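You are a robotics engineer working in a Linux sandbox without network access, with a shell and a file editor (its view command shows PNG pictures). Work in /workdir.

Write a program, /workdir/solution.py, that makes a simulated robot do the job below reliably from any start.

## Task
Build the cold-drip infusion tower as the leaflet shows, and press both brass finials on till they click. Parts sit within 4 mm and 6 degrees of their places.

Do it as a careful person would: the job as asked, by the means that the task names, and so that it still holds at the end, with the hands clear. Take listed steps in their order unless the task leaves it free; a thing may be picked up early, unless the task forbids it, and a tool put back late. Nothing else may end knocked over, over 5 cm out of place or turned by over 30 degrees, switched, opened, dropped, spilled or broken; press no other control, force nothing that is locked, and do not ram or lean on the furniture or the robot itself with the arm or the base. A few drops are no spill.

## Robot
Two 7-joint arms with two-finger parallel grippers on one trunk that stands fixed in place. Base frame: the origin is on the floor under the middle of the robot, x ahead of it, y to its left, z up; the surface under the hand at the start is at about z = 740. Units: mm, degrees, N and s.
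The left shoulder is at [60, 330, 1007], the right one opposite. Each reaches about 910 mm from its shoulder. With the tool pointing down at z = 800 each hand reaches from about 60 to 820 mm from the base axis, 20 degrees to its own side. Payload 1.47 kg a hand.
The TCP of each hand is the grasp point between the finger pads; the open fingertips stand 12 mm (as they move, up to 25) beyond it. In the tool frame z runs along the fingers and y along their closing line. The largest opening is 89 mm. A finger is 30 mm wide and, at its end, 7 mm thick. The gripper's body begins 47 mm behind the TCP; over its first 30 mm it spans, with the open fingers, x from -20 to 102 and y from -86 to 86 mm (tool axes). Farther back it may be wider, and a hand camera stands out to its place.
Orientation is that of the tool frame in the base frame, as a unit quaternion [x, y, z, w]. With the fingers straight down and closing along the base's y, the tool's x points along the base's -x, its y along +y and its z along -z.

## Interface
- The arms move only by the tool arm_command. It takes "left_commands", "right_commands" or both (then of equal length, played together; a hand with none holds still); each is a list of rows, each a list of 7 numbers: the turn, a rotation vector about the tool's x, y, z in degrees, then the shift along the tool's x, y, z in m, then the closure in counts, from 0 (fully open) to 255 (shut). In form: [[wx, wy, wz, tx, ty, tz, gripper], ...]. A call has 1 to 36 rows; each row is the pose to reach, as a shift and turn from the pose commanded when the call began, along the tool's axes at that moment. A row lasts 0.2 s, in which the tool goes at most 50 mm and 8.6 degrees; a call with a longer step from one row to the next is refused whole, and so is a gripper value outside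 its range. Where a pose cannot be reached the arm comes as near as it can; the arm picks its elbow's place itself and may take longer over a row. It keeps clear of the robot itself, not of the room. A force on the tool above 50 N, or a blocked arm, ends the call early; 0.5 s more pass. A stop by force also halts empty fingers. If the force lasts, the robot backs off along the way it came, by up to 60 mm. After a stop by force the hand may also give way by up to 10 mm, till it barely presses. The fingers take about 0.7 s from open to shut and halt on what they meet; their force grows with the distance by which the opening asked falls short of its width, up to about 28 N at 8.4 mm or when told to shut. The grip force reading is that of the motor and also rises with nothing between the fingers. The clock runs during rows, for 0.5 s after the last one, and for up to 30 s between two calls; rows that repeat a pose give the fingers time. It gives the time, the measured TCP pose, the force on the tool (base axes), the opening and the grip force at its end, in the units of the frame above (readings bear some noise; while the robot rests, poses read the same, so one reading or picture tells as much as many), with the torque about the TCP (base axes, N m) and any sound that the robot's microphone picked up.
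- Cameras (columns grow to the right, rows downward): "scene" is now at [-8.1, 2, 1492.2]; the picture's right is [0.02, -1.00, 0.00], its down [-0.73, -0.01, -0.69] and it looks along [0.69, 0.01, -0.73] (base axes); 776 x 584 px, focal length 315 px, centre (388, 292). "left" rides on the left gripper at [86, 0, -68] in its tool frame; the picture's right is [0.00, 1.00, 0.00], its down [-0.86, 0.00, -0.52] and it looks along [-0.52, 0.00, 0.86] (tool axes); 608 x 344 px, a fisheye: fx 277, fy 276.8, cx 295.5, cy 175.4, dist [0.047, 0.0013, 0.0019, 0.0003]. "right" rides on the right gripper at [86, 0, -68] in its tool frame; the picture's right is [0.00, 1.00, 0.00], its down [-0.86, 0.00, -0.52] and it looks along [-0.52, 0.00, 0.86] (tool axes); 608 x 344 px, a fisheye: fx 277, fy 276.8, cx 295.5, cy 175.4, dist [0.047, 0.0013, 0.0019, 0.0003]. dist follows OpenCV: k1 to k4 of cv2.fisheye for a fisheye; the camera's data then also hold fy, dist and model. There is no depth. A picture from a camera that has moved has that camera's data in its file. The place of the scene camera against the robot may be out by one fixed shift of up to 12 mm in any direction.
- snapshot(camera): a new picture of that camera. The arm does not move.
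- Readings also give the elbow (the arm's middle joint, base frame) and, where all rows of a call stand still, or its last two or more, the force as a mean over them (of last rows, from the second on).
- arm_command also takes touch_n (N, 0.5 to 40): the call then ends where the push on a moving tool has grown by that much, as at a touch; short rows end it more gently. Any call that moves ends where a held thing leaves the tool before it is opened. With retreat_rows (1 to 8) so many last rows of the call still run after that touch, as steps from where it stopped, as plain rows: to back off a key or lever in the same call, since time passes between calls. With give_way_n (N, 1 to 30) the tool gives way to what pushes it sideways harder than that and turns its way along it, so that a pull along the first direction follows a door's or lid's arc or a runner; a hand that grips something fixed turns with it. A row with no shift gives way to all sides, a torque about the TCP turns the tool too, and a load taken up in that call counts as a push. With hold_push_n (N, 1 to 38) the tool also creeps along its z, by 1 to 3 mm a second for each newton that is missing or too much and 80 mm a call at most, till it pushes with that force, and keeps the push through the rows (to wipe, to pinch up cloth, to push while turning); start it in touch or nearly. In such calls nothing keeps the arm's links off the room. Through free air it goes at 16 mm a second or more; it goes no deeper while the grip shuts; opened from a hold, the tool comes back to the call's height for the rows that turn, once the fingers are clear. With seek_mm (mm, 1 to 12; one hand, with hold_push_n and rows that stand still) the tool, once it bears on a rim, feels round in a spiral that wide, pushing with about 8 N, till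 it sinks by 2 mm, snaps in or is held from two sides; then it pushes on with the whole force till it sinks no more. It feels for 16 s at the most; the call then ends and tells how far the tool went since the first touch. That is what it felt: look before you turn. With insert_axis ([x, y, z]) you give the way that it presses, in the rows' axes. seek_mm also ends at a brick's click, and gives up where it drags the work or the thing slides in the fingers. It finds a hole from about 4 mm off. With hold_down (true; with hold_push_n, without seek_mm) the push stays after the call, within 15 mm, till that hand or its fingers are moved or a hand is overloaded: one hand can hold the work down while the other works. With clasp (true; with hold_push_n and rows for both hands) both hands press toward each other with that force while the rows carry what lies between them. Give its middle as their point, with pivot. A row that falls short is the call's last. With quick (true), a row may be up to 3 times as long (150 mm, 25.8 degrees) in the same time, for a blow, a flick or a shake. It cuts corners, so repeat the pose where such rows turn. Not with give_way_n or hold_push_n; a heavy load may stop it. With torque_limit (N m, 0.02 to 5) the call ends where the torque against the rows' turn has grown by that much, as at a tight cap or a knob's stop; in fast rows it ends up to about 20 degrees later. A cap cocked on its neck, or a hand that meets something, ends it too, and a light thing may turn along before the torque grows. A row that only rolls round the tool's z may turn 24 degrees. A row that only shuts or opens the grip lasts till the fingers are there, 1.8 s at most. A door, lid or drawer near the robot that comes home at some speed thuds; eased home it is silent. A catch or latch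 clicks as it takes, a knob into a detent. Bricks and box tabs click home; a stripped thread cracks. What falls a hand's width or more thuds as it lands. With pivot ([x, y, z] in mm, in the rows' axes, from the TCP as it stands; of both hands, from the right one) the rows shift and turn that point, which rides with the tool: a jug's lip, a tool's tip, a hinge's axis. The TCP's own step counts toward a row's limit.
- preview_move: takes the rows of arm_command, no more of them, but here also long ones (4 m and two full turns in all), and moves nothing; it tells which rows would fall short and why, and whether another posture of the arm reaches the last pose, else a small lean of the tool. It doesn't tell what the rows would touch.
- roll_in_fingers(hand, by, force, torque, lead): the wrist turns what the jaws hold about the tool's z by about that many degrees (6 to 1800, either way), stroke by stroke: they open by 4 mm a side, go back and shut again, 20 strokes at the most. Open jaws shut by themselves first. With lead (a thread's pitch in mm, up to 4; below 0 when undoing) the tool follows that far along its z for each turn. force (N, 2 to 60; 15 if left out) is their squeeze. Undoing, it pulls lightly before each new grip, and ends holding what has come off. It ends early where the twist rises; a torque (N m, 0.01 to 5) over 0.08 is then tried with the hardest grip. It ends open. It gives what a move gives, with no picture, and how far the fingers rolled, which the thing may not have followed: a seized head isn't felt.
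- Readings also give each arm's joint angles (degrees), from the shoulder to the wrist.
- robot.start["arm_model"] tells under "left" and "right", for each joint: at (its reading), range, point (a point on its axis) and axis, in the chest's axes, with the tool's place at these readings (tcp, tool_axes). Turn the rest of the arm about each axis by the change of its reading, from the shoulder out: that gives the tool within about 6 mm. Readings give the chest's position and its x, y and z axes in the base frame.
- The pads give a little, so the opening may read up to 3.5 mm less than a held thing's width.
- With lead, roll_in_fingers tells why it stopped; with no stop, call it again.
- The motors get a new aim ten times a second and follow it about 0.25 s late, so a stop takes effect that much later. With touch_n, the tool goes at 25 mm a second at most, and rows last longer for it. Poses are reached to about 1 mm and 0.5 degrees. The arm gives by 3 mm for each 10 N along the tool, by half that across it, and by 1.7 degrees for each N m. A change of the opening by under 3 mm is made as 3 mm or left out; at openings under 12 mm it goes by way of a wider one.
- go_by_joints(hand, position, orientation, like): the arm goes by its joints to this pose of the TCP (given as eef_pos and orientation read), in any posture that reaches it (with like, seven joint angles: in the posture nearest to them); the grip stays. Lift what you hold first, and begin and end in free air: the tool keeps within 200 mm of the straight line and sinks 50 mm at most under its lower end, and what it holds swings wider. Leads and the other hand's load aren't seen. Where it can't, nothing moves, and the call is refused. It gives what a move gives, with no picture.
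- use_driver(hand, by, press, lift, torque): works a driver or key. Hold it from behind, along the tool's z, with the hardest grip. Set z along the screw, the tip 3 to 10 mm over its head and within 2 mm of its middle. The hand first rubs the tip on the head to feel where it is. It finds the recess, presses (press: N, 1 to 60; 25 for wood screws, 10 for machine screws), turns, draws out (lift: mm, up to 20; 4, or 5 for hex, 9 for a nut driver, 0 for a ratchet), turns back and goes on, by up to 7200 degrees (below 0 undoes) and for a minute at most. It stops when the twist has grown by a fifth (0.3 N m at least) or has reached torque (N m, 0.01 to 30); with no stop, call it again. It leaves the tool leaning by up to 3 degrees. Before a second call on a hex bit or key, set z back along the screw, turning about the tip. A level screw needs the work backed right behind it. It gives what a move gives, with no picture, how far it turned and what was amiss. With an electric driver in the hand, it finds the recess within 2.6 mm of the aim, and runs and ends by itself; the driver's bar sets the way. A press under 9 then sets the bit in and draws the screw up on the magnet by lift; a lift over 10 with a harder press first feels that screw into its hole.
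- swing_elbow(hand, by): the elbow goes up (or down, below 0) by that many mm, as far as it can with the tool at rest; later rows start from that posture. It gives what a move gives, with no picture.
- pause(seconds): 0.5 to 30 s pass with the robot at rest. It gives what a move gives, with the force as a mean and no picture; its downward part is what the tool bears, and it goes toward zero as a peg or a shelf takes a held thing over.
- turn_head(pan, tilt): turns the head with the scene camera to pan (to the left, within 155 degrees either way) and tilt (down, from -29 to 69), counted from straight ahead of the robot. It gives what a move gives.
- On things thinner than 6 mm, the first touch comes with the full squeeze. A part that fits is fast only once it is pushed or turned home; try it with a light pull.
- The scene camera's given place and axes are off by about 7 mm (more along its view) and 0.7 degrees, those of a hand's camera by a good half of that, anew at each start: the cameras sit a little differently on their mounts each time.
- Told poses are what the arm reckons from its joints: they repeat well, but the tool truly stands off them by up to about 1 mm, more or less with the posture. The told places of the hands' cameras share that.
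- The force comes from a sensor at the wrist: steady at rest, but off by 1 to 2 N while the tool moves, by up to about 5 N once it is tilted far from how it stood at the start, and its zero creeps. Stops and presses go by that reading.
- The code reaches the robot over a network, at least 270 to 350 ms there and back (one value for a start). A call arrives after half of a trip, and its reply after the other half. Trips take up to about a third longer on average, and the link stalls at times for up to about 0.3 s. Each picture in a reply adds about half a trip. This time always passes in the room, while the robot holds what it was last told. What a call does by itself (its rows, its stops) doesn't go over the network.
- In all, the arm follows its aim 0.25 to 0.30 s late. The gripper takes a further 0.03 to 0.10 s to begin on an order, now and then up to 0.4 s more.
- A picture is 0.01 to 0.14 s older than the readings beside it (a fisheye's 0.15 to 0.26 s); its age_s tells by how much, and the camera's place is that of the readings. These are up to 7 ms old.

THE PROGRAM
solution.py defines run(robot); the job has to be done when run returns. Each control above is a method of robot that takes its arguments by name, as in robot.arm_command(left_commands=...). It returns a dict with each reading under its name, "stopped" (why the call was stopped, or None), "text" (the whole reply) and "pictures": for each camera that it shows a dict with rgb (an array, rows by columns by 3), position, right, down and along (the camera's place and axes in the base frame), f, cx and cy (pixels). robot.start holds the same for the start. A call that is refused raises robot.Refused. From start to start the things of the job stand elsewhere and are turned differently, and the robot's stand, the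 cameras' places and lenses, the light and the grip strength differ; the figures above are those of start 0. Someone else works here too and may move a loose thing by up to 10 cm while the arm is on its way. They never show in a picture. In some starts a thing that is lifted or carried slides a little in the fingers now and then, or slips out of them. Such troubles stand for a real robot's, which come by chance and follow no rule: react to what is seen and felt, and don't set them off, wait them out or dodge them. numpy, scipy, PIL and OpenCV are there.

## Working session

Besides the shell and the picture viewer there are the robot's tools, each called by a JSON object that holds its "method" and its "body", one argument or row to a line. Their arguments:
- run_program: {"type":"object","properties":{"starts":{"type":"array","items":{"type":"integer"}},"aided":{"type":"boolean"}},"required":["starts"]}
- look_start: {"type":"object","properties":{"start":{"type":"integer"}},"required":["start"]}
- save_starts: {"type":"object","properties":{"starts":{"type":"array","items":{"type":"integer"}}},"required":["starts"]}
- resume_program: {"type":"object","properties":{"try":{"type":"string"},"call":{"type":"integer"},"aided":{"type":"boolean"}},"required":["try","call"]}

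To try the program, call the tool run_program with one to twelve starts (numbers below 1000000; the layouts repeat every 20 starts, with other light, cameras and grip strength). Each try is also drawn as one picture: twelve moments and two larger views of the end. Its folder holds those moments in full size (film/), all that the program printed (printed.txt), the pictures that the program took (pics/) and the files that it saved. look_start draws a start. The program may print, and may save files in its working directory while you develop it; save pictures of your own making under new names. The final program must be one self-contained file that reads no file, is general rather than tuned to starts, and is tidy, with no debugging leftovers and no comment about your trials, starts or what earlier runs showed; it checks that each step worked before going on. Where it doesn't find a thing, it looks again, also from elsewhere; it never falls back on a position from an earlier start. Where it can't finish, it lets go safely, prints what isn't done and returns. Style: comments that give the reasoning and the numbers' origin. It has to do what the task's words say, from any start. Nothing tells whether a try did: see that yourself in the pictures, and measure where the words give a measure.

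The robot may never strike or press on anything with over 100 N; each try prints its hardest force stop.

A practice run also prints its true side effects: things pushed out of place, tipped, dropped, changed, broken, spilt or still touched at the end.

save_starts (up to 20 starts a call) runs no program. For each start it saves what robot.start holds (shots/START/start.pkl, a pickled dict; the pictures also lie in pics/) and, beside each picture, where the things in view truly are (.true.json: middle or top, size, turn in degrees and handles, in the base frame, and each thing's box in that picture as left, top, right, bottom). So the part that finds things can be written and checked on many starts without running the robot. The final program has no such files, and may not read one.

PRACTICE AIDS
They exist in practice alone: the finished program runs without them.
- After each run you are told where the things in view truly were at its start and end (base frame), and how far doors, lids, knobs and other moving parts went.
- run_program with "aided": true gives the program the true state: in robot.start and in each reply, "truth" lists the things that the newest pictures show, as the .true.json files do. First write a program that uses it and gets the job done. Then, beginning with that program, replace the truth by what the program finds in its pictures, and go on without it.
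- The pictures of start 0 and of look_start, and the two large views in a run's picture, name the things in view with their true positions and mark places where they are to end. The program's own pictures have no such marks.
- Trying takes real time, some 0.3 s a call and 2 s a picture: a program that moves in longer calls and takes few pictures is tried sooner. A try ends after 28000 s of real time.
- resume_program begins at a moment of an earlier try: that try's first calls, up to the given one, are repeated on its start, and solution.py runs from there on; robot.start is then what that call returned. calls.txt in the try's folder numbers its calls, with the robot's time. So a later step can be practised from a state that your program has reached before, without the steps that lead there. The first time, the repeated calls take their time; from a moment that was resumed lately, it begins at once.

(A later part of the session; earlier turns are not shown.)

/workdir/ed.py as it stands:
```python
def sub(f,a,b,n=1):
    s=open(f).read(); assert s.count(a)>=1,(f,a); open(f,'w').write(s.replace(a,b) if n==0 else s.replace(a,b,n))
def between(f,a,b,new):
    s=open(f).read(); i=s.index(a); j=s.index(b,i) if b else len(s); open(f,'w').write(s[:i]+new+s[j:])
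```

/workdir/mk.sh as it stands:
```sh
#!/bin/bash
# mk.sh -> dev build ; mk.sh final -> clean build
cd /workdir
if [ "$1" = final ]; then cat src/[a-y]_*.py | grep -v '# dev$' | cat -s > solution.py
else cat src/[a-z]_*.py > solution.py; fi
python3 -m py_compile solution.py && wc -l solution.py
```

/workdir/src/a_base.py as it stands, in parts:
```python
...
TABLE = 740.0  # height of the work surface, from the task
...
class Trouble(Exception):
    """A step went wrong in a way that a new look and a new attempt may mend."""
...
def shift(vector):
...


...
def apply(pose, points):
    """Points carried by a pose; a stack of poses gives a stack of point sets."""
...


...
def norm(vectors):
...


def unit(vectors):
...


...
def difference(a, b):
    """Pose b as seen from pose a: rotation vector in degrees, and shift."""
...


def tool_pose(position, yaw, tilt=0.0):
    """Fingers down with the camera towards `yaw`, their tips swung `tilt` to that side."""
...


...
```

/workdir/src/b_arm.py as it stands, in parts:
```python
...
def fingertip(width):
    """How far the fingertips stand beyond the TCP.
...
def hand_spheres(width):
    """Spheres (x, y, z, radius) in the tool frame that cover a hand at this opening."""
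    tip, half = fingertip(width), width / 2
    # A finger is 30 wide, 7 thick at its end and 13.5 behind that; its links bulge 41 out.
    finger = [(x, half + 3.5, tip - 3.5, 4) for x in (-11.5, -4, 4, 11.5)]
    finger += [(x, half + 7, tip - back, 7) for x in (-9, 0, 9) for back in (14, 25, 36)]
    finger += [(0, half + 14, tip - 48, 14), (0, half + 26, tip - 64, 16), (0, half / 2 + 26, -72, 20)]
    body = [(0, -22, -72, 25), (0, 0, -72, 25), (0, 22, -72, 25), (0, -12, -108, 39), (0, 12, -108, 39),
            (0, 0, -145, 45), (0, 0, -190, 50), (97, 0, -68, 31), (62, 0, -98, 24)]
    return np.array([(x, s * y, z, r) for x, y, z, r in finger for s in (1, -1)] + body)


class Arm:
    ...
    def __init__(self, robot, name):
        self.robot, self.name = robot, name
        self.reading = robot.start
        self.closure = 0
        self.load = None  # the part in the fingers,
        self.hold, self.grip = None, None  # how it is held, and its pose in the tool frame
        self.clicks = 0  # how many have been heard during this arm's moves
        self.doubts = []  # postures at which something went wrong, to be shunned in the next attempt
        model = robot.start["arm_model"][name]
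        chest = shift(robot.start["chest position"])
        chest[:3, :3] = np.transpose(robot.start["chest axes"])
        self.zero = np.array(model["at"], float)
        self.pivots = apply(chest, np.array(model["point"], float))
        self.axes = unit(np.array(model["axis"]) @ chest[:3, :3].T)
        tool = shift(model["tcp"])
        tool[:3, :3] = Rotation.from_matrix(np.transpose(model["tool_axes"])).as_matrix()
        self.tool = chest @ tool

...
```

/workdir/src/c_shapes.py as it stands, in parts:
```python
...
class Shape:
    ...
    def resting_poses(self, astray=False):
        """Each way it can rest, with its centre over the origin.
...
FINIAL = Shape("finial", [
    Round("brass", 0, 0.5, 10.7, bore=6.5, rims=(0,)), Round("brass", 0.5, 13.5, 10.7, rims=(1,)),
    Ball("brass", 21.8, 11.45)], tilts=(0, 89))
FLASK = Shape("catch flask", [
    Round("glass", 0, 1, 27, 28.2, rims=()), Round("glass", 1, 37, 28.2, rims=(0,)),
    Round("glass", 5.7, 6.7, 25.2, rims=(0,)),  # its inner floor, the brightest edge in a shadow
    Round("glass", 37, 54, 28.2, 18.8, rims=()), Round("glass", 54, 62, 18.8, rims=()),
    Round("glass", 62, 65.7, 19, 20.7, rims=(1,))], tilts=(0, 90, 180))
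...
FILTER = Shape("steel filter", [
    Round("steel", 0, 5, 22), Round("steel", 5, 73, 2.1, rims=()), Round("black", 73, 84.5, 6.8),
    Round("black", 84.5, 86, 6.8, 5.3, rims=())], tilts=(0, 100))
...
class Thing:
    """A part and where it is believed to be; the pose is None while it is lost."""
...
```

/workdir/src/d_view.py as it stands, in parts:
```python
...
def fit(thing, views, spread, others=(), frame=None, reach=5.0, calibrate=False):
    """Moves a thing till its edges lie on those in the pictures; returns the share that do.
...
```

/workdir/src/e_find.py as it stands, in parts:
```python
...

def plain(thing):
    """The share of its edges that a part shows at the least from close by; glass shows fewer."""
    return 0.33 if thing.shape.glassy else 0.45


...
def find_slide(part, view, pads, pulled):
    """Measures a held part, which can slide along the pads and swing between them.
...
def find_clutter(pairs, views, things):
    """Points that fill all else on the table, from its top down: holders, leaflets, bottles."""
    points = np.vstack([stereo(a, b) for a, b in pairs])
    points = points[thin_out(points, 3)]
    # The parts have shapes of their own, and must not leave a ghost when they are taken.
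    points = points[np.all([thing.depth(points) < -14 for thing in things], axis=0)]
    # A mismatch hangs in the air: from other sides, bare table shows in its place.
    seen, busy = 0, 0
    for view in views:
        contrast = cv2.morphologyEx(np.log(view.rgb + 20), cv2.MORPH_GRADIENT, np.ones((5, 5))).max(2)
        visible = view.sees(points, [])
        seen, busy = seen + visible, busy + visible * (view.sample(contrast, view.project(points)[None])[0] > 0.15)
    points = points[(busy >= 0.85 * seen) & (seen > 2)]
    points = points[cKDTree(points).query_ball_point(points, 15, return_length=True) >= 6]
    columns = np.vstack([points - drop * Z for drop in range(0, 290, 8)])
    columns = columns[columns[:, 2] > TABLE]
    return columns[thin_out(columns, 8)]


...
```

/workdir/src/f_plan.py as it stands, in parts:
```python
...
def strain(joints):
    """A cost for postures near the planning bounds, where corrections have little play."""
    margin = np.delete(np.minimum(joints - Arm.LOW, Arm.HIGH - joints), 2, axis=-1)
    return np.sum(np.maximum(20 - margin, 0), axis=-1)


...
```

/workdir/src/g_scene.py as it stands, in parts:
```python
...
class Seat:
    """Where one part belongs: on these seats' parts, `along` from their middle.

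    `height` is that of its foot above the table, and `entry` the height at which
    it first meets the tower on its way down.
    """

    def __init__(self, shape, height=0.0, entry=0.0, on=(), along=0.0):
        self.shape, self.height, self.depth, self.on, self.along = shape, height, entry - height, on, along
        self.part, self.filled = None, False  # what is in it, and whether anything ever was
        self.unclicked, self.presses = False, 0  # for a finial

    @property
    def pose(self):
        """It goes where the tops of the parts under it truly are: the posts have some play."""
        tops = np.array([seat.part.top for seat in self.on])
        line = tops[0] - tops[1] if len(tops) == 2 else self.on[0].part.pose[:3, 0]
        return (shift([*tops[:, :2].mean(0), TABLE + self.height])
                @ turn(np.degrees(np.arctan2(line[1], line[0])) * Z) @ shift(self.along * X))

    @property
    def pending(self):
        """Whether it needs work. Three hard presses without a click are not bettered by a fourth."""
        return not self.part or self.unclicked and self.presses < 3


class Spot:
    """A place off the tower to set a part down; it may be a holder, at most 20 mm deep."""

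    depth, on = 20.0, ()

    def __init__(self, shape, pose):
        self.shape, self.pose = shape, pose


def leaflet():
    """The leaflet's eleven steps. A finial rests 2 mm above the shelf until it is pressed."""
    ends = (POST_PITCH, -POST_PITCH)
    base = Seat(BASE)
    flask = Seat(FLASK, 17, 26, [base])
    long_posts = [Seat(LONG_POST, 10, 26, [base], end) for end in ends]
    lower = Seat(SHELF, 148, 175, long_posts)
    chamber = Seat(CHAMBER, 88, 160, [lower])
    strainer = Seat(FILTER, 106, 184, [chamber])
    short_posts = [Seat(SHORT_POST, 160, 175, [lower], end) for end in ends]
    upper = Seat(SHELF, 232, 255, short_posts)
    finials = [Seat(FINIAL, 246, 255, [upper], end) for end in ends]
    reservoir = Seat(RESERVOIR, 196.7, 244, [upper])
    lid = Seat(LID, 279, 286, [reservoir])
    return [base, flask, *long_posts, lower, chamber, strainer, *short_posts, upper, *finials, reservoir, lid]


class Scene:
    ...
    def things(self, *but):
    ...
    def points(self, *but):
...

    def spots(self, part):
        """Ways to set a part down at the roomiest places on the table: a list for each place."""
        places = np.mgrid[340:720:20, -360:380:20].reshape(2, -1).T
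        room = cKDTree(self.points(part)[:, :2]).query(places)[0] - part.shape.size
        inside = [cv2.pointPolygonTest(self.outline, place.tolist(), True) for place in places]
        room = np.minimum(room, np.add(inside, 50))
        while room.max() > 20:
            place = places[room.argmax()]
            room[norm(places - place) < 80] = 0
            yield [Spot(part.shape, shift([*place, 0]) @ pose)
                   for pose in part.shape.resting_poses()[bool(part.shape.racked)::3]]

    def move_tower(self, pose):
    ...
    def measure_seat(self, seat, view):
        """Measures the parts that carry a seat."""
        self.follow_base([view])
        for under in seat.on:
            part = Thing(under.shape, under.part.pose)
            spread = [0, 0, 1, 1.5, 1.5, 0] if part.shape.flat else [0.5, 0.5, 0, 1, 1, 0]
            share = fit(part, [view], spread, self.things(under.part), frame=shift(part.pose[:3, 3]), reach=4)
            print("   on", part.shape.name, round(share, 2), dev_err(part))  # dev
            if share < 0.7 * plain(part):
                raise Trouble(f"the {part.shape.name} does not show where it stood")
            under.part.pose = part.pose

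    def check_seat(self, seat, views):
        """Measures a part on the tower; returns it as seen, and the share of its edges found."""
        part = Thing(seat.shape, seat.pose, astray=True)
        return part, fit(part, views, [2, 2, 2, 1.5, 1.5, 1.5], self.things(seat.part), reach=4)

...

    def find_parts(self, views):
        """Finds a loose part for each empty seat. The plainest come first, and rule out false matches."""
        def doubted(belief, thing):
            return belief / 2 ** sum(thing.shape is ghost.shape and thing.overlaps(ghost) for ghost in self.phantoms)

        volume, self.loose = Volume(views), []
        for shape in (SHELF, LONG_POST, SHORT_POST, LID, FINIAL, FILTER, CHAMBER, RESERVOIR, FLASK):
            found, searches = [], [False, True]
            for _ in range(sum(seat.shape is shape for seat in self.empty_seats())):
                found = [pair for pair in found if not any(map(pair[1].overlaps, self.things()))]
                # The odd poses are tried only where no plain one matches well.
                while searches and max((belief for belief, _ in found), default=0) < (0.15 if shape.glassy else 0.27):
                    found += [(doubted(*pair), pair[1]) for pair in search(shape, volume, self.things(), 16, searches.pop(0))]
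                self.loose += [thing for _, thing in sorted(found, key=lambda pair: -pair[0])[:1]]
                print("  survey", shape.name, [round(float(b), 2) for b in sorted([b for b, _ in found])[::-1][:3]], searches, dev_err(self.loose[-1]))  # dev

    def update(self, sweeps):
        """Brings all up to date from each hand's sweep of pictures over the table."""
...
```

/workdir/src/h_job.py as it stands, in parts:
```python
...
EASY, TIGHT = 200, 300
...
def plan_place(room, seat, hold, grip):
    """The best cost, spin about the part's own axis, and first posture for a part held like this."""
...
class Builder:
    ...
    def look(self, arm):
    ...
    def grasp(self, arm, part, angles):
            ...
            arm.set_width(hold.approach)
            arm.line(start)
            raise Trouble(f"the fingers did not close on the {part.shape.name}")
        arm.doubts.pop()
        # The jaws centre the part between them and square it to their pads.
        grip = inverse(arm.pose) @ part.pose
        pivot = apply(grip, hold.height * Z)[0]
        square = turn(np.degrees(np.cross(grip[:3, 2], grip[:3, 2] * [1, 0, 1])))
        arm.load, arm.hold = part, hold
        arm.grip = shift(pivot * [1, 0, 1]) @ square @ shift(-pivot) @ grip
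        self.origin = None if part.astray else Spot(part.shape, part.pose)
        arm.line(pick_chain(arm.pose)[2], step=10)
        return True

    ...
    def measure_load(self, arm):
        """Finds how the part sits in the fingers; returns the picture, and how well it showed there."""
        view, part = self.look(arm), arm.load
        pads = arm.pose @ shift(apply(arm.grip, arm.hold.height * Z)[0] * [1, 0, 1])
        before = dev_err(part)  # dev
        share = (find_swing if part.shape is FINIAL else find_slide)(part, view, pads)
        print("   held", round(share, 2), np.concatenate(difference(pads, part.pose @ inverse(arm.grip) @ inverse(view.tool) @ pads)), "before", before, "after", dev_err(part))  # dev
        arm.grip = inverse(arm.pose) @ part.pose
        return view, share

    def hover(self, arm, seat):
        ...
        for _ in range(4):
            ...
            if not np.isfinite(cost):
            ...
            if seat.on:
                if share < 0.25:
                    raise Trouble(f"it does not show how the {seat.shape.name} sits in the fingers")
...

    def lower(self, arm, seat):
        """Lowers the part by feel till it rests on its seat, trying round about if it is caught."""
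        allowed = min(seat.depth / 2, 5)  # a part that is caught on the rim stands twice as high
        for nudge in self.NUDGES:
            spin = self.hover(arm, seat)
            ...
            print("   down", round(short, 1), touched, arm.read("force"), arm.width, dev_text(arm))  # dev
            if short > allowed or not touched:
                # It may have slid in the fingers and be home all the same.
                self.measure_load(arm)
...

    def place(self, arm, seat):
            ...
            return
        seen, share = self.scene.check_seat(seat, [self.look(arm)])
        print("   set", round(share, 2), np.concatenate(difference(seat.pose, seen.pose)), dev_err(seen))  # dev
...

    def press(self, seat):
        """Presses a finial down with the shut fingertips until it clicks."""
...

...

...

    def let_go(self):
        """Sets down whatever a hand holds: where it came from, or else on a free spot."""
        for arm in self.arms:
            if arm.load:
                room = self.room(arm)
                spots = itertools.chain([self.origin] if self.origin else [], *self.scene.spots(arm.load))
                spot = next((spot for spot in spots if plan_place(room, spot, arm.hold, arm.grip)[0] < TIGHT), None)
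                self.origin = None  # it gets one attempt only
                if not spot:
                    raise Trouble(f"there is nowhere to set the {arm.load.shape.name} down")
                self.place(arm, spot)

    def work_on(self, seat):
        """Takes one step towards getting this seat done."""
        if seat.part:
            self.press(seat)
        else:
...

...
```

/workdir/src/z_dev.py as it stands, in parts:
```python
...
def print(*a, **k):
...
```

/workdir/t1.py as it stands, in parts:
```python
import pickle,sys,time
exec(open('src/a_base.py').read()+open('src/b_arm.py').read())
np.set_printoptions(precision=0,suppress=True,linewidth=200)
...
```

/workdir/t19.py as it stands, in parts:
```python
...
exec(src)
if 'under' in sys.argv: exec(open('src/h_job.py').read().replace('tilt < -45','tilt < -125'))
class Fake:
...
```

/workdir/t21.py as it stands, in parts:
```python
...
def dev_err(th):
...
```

```bash
cd /workdir && cp -r src old/src_ctx4 && python3 - <<'E'
from ed import *
f='src/b_arm.py'
sub(f,"""    finger += [(0, half + 14, tip - 48, 14), (0, half + 26, tip - 64, 16), (0, half / 2 + 26, -72, 20)]
""","""    finger += [(x, half + out, tip - back, r) for x in (-6, 6) for out, back, r in ((14, 48, 14), (26, 64, 16))]
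    finger += [(0, half / 2 + 26, -72, 22)]
""")
sub(f,"""        self.hold, self.grip = None, None  # how it is held, and its pose in the tool frame
""","""        self.hold, self.grip = None, None  # how it is held, and its pose in the tool frame
        self.pulled = None  # the way in which its weight pulled when it was lifted, in the tool frame
""")
f='src/e_find.py'
sub(f,"""    columns = np.vstack([points - drop * Z for drop in range(0, 290, 8)])
    columns = columns[columns[:, 2] > TABLE]
""","""    columns = points[:, None] - np.outer(range(0, 290, 8), Z)
    # Nothing stands on a part, so a point that hangs over one is a mismatch too.
    columns = columns[np.all([thing.depth(columns.reshape(-1, 3)).reshape(columns.shape[:2]).max(1) < 0
                              for thing in things], axis=0)]
    columns = columns[columns[..., 2] > TABLE]
""")
f='src/f_plan.py'
sub(f,"""    return np.sum(np.maximum(20 - margin, 0), axis=-1)""","""    return np.sum(np.maximum(20 - margin, 0) + 12 * np.maximum(6 - margin, 0), axis=-1)""")
f='src/g_scene.py'
between(f,'class Spot:','def leaflet','''class Spot:
    """A place off the tower to set a part down: the bare table, or a holder at most 20 mm deep."""

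    depth, on = 20.0, ()

    def __init__(self, shape, pose):
        self.shape, self.pose = shape, pose
        self.snug = apply(pose, shape.skin)[:, 2].min() > TABLE + 8


''')
sub(f,'''    it first meets the tower on its way down.
    """

''','''    it first meets the tower on its way down.
    """

    snug = True

''')
sub(f,'''    def spots(self, part):
        """Ways to set a part down at the roomiest places on the table: a list for each place."""
''','''    def spots(self, part, poses=None):
        """Ways to set a part down at the roomiest places on the table: a list for each place."""
        poses = poses or part.shape.resting_poses()[bool(part.shape.racked)::3]
''')
sub(f,'''            yield [Spot(part.shape, shift([*place, 0]) @ pose)
                   for pose in part.shape.resting_poses()[bool(part.shape.racked)::3]]
''','''            yield [Spot(part.shape, shift([*place, 0]) @ pose) for pose in poses]
''')
sub(f,'''            if share < 0.7 * plain(part):
                raise Trouble(f"the {part.shape.name} does not show where it stood")
            under.part.pose = part.pose
''','''            if share < CHANCE:
                raise Trouble(f"the {part.shape.name} does not show where it stood")
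            # Seen through a held glass it shows poorly; then the earlier measure is the better one.
            if share > 0.8 * plain(part):
                under.part.pose = part.pose
''')
between(f,'    def check_seat(','    def find_parts','''    def sits(self, seat, views):
        """Whether the pictures show the seat's part within the task's 4 mm and 6 degrees of it."""
        part = Thing(seat.shape, seat.pose)
        share = fit(part, views, [2, 2, 2, 1.5, 1.5, 1.5], self.things(seat.part), reach=4)
        print("   set", seat.shape.name, round(share, 2), np.concatenate(difference(seat.pose, part.pose)), dev_err(part))  # dev
        if seat.checked:
            return share > 0.6 * plain(part)  # it only has to be there still
        return share > 0.8 * plain(part) and norm(part.centre - seat.part.centre) < 4 and part.lean < 6

    def check_tower(self, views):
        """Finds which of the parts that were put on the tower are there."""
        shown = set()
        for seat, following in zip(self.seats[1:], [*self.seats[2:], None]):
            if seat.filled:
                seat.part = seat.part or Thing(seat.shape, seat.pose)
                # The flask and the filter sit too deep to leave, and show little once they are built in.
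                if seat.shape in (FLASK, FILTER) and following.filled or self.sits(seat, views):
                    shown.add(seat)
        for seat in reversed(self.seats[1:]):
            seat.checked = seat in shown
            if seat.checked:
                shown.update(seat.on)  # what carries it must be there too
            else:
                seat.part = None

''')
sub(f,'''        self.part, self.filled = None, False  # what is in it, and whether anything ever was
''','''        self.part, self.filled = None, False  # what is in it, and whether anything ever was
        self.checked = False  # whether that has been seen to sit well
''')
f='src/e_find.py'
sub(f,'''def plain(thing):''','''CHANCE = 0.2  # the share of its edges that a part may seem to show where it is not


def plain(thing):''')
f='src/h_job.py'
sub(f,"        arm.load, arm.hold = part, hold\n","        arm.load, arm.hold, arm.pulled = part, hold, unit(-arm.pose[2, :3] * [1, 0, 1])\n")
sub(f,"(find_swing if part.shape is FINIAL else find_slide)(part, view, pads)","find_slide(part, view, pads, arm.pulled)")
sub(f,"if share < 0.25:","if share < CHANCE:")
sub(f,"""        allowed = min(seat.depth / 2, 5)  # a part that is caught on the rim stands twice as high
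""","""        allowed = min(seat.depth / 2, 8)  # a part that is caught on the rim stands twice as high
""")
sub(f,"""            if short > allowed or not touched:
""","""            if not seat.snug:
                return
            if short > allowed or not touched:
""")
between(f,"        seen, share = self.scene.check_seat(","    def press","""        seat.checked = self.scene.sits(seat, [self.look(arm)])
        if not seat.checked:
            raise Trouble(f"the {part.shape.name} does not seem to sit in its place")

""")
between(f,"    def let_go(self):","    def work_on","""    def let_go(self):
        \"\"\"Sets down what a hand holds: where it came from, on a free spot, or just as it hangs in the fingers.\"\"\"
        for arm in self.arms:
            if arm.load:
                room, part = self.room(arm), arm.load
                hanging = tool_pose([0, 0, 0], 0) @ arm.grip
                lowest = min(apply(hanging, part.shape.skin)[:, 2].min(), -fingertip(arm.width))
                spots = itertools.chain([self.origin] if self.origin else [], *self.scene.spots(part),
                                        *self.scene.spots(part, [shift((TABLE - lowest) * Z) @ hanging]))
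                spot = next((spot for spot in spots if plan_place(room, spot, arm.hold, arm.grip)[0] < TIGHT), None)
                self.origin = None  # it gets one attempt only
                if not spot:
                    raise Trouble(f"there is nowhere to set the {part.shape.name} down")
                self.place(arm, spot)

""")
E
./mk.sh; export OMP_NUM_THREADS=1 OPENBLAS_NUM_THREADS=1; cat t9.py | head -50; cat t21.py
```

```text
1805 solution.py
__name__='x'
exec(open('t19.py').read())
for n in [int(a) for a in sys.argv[1:] if a.isdigit()] or range(20):
    b,S=setup(n); t0=time.time(); out=[]; S.outline=cv2.convexHull(np.float32([t.centre[:2] for t in S.things()]))
    for seat in S.seats[1:]:
        while seat.shape is LONG_POST:
            p=b.plan_ahead()
            if not p: break
            p.part.pose=p.goal.pose; out.append(f'[{p.arm.name[0]}{p.cost:.0f}/{p.angles[1]:.0f} {time.time()-t0:.0f}s]')
        parts=[p for p in S.loose if p.shape is seat.shape]
        if not parts: out.append('?'); p=Thing(seat.shape)
        else:
            c,a,p,an,po,_=b.best_plan(S,seat,parts); out.append(f'{a.name[0]}{c:.0f}/{an[1]}'); S.loose.remove(p)
        p.pose=seat.pose; seat.part=p
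    print(n,round(time.time()-t0),' '.join(out),flush=True)
exec(open('dev.py').read())
def dev_err(th):
    c=[t for t in TT if t.shape is th.shape]
    t=min(c,key=lambda t:norm(t.centre-th.centre)); return f'err{(th.centre-t.centre).round(1)} lean {th.lean:.0f}/{t.lean:.0f}'+(' <<<<<<' if norm(th.centre-t.centre)>5 or abs(th.lean-t.lean)>10 else '')
import builtins
for d in sys.argv[1:]:
    n=int(d.split('start')[1]); TT=truth(n); V,cams=loadrun(d); V=V[:14]; sw=[[v for v in V if v.hand==h] for h in SIDE]
    for o in sw: learn_cast(o)
    L=[]; print=lambda *a,**k:L.append(' '.join(map(str,a))); S=Scene(); t0=time.time()
    try: S.update(sw)
    except Trouble as e: L.append(str(e)+'<<<<')
    print=builtins.print
    print(d,round(time.time()-t0),'s base',S.base and dev_err(S.base),'wall',S.wall,len(S.clutter),'\n'.join(['']+[l for l in L if '<<<<' in l or l.startswith('  base')]))
```

```bash
cd /workdir && python3 - <<'E'
from ed import *
sub('src/g_scene.py',"""        return share > 0.8 * plain(part) and norm(part.centre - seat.part.centre) < 4 and part.lean < 6
""","""        off = (part.centre - seat.part.centre) * [1, 1, 0.6]  # from above, heights are measured worse
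        return share > 0.8 * plain(part) and norm(off) < 4 and part.lean < 6
""")
E
./mk.sh; export OMP_NUM_THREADS=1 OPENBLAS_NUM_THREADS=1; timeout 570 python3 t9.py > v/o1.txt 2>&1 & timeout 570 python3 t21.py runs/022_start5{0,1,2,3,4,5,6,7,8,9} runs/020_start4{0,1,2,3,4,5,6,7,8,9} > v/o2.txt 2>&1; wait; cat v/o1.txt; grep -v "^  base" v/o2.txt
```

```text
1806 solution.py
0 24 r83/0 l37/0 l32/0 r53/0 r57/0 r106/0 l44/10 l32/0 l86/0 r115/90 l119/90 l77/20 r56/0
SPOT 252.36005317161653 122.72385026195532 [[   0.77    0.64    0.02]
 [ 487.35 -230.61  751.07]]
1 49 r86/0 [l94/90 25s] l38/0 l41/0 l48/0 r58/0 r103/0 l46/10 l32/0 l59/0 r103/90 l121/90 r54/10 r98/10
2 25 r86/0 l37/0 l31/0 r53/0 r57/0 r103/0 l37/0 l32/0 l71/0 l129/90 r148/90 r43/0 r55/0
3 26 l83/0 l38/0 l31/0 l50/0 r58/0 l113/0 l38/0 l32/0 l56/0 l115/90 l122/90 r118/42 l91/10
4 28 r82/0 l48/0 l70/20 l49/0 r75/0 r148/10 l38/0 l31/0 l66/0 l114/90 r132/90 r64/20 l58/0
SPOT 385.42886582321364 166.44234694953008 [[  -0.77   -0.64    0.02]
 [ 532.65 -329.39  751.07]]
5 42 r83/0 [r146/-85 22s] l38/0 l31/0 r43/0 r57/0 l103/0 r32/0 l31/0 l66/0 r112/90 r120/90 r71/-15 r72/0
6 19 l84/0 l53/10 l57/10 l55/0 r59/0 l103/0 l47/10 l37/0 l50/0 r158/85 r192/100 l74/20 r101/10
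7 19 r85/0 l75/30 l39/10 r115/15 r98/10 r138/10 l67/30 l40/10 l144/15 r138/90 r138/90 r64/20 r135/20
8 24 r84/0 l36/0 l32/0 l50/0 r58/0 r106/0 l35/0 l31/0 r53/0 r118/90 l148/95 r47/0 r97/10
9 24 r81/0 l38/0 l32/0 r53/0 r58/0 r115/0 l37/0 l32/0 l65/0 r120/90 l131/90 r44/0 r56/0
SPOT 218.70875229127472 130.61476989756125 [[  0.94  -0.34   0.02]
 [404.49 245.65 751.07]]
SPOT inf 150.2492735271334 [[  -0.94    0.34    0.02]
 [ 475.51 -265.65  751.07]]
10 68 r84/0 [l110/90 22s] [r130/-90 52s] l38/0 l31/0 l55/0 l58/0 r103/0 l36/0 l31/0 r182/30 l111/90 r127/90 r42/0 l96/10
11 20 l83/0 l38/0 l61/-15 l46/0 r70/0 l103/0 l37/0 l32/0 l55/0 l118/90 l147/90 r54/10 l56/0
SPOT inf 136.27213121850525 [[   0.77    0.64    0.02]
 [ 367.35 -210.61  751.07]]
SPOT 269.4924950036758 194.81633376148636 [[   0.94   -0.34    0.02]
 [ 364.49 -294.35  751.07]]
12 56 r83/0 [l108/-85 15s] [r175/85 38s] l37/0 l31/0 l65/0 r58/0 l131/10 r32/0 l31/0 r122/15 r116/90 r124/90 r98/-30 l131/20
SPOT 200.55640043239848 123.60540598013176 [[   0.77    0.64    0.02]
 [ 567.35 -270.61  751.07]]
13 36 r84/0 [r67/90 18s] l58/10 l53/10 r46/0 r65/0 r117/0 l46/10 l40/10 l65/0 r104/90 r122/90 l125/42 r107/10
14 25 r82/0 l38/0 l32/0 l46/0 r58/0 r103/0 l37/0 l31/0 l59/0 r118/90 r126/90 l42/0 r67/0
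15 32 r98/0 l37/0 l39/10 r45/0 r57/0 l112/0 l36/0 l39/10 r45/0 r120/90 r117/90 r100/55 r119/10
SPOT 285.7502001939248 134.59607957824386 [[   0.77    0.64    0.02]
 [ 407.35 -230.61  751.07]]
SPOT inf 189.01246305925167 [[  0.17  -0.98   0.02]
 [477.13 176.26 751.07]]
16 47 r116/0 [r112/-90 17s] [r169/-100 30s] l38/0 l31/0 l51/0 r57/0 l103/0 r35/0 l31/0 r118/15 l110/90 r109/90 r42/0 r61/0
```

```bash
cd /workdir && export OMP_NUM_THREADS=1 OPENBLAS_NUM_THREADS=1; (timeout 560 python3 t9.py 17 18 19; timeout 400 python3 -u t21.py runs/020_start4{0,1,2,3,4,5,6,7,8,9}) > v/o1.txt 2>&1 & timeout 560 python3 -u t21.py runs/022_start5{0,1,2,3,4,5,6,7,8,9} > v/o2.txt 2>&1; wait; grep -v "^  base" v/o1.txt v/o2.txt | cut -c1-200
```

```text
v/o1.txt:17 24 r80/0 l78/30 l41/10 r114/15 r98/10 r135/10 l71/30 l40/10 r119/15 r119/90 l119/90 r73/10 r135/20
v/o1.txt:SPOT inf 174.47666251507925 [[   0.77    0.64    0.02]
v/o1.txt: [ 467.35 -370.61  751.07]]
v/o1.txt:18 41 r84/0 [r154/105 21s] l38/0 l41/10 r46/0 r57/0 l132/10 l37/0 l51/20 l116/15 r106/90 r123/90 r41/0 r55/0
v/o1.txt:19 32 r82/0 l38/0 l41/0 l66/0 r58/0 r103/0 l38/0 l32/0 l103/0 r117/90 l125/90 r45/0 r56/0
v/o1.txt:runs/020_start40 35 s base err[ 0.5 -0.  -0. ] lean 0/0 wall 494.0 19458 
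v/o1.txt:runs/020_start41 31 s base err[ 1.8 -0.3  0. ] lean 0/0 wall 542.0 20091 
v/o1.txt:runs/020_start42 31 s base err[-0.4  0.7 -0. ] lean 0/0 wall 492.0 20481 
v/o1.txt:runs/020_start43 31 s base err[-0.2  0.6 -0. ] lean 0/0 wall 646.0 19369 
v/o1.txt:runs/020_start44 32 s base err[ 0.5 -1.5 -0. ] lean 0/0 wall 594.0 20861 
v/o1.txt:runs/020_start45 28 s base err[ 0.1  0.8 -0. ] lean 0/0 wall 494.0 21039 
v/o1.txt:runs/020_start46 28 s base err[ 0.3 -0.6  0. ] lean 0/0 wall 542.0 16158 
v/o1.txt:runs/020_start47 28 s base err[-0.4 -1.1  0. ] lean 0/0 wall 490.0 16770 
v/o1.txt:runs/020_start48 29 s base err[-1.1  0.7 -0. ] lean 0/0 wall 494.0 18229 
v/o1.txt:runs/020_start49 38 s base err[-1.9 -0.2 -0. ] lean 0/0 wall 496.0 19440 
v/o2.txt:runs/022_start50 27 s base err[-0.8 -0.6 -0. ] lean 0/0 wall 596.0 23184 
v/o2.txt:runs/022_start51 30 s base err[-1.  0. -0.] lean 0/0 wall 594.0 19785 
v/o2.txt:runs/022_start52 39 s base err[-0.7  0.6 -0. ] lean 0/0 wall 492.0 19647 
v/o2.txt:runs/022_start53 35 s base err[ 0.3  0.3 -0. ] lean 0/0 wall 542.0 18578 
v/o2.txt:runs/022_start54 34 s base err[-0.6 -0.4 -0. ] lean 0/0 wall 492.0 17374 
v/o2.txt:runs/022_start55 30 s base err[-0.8 -0.6 -0. ] lean 0/0 wall 494.0 19534 
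v/o2.txt:runs/022_start56 30 s base err[ 0.8  0.2 -0. ] lean 0/0 wall 494.0 20543 
v/o2.txt:runs/022_start57 29 s base err[ 0.3 -0.9 -0. ] lean 0/0 wall 492.0 17925 
v/o2.txt:runs/022_start58 29 s base err[-1.  -1.4 -0. ] lean 0/0 wall 494.0 19950 
v/o2.txt:runs/022_start59 29 s base err[-0.   0.4 -0. ] lean 0/0 wall 592.0 21681 
```

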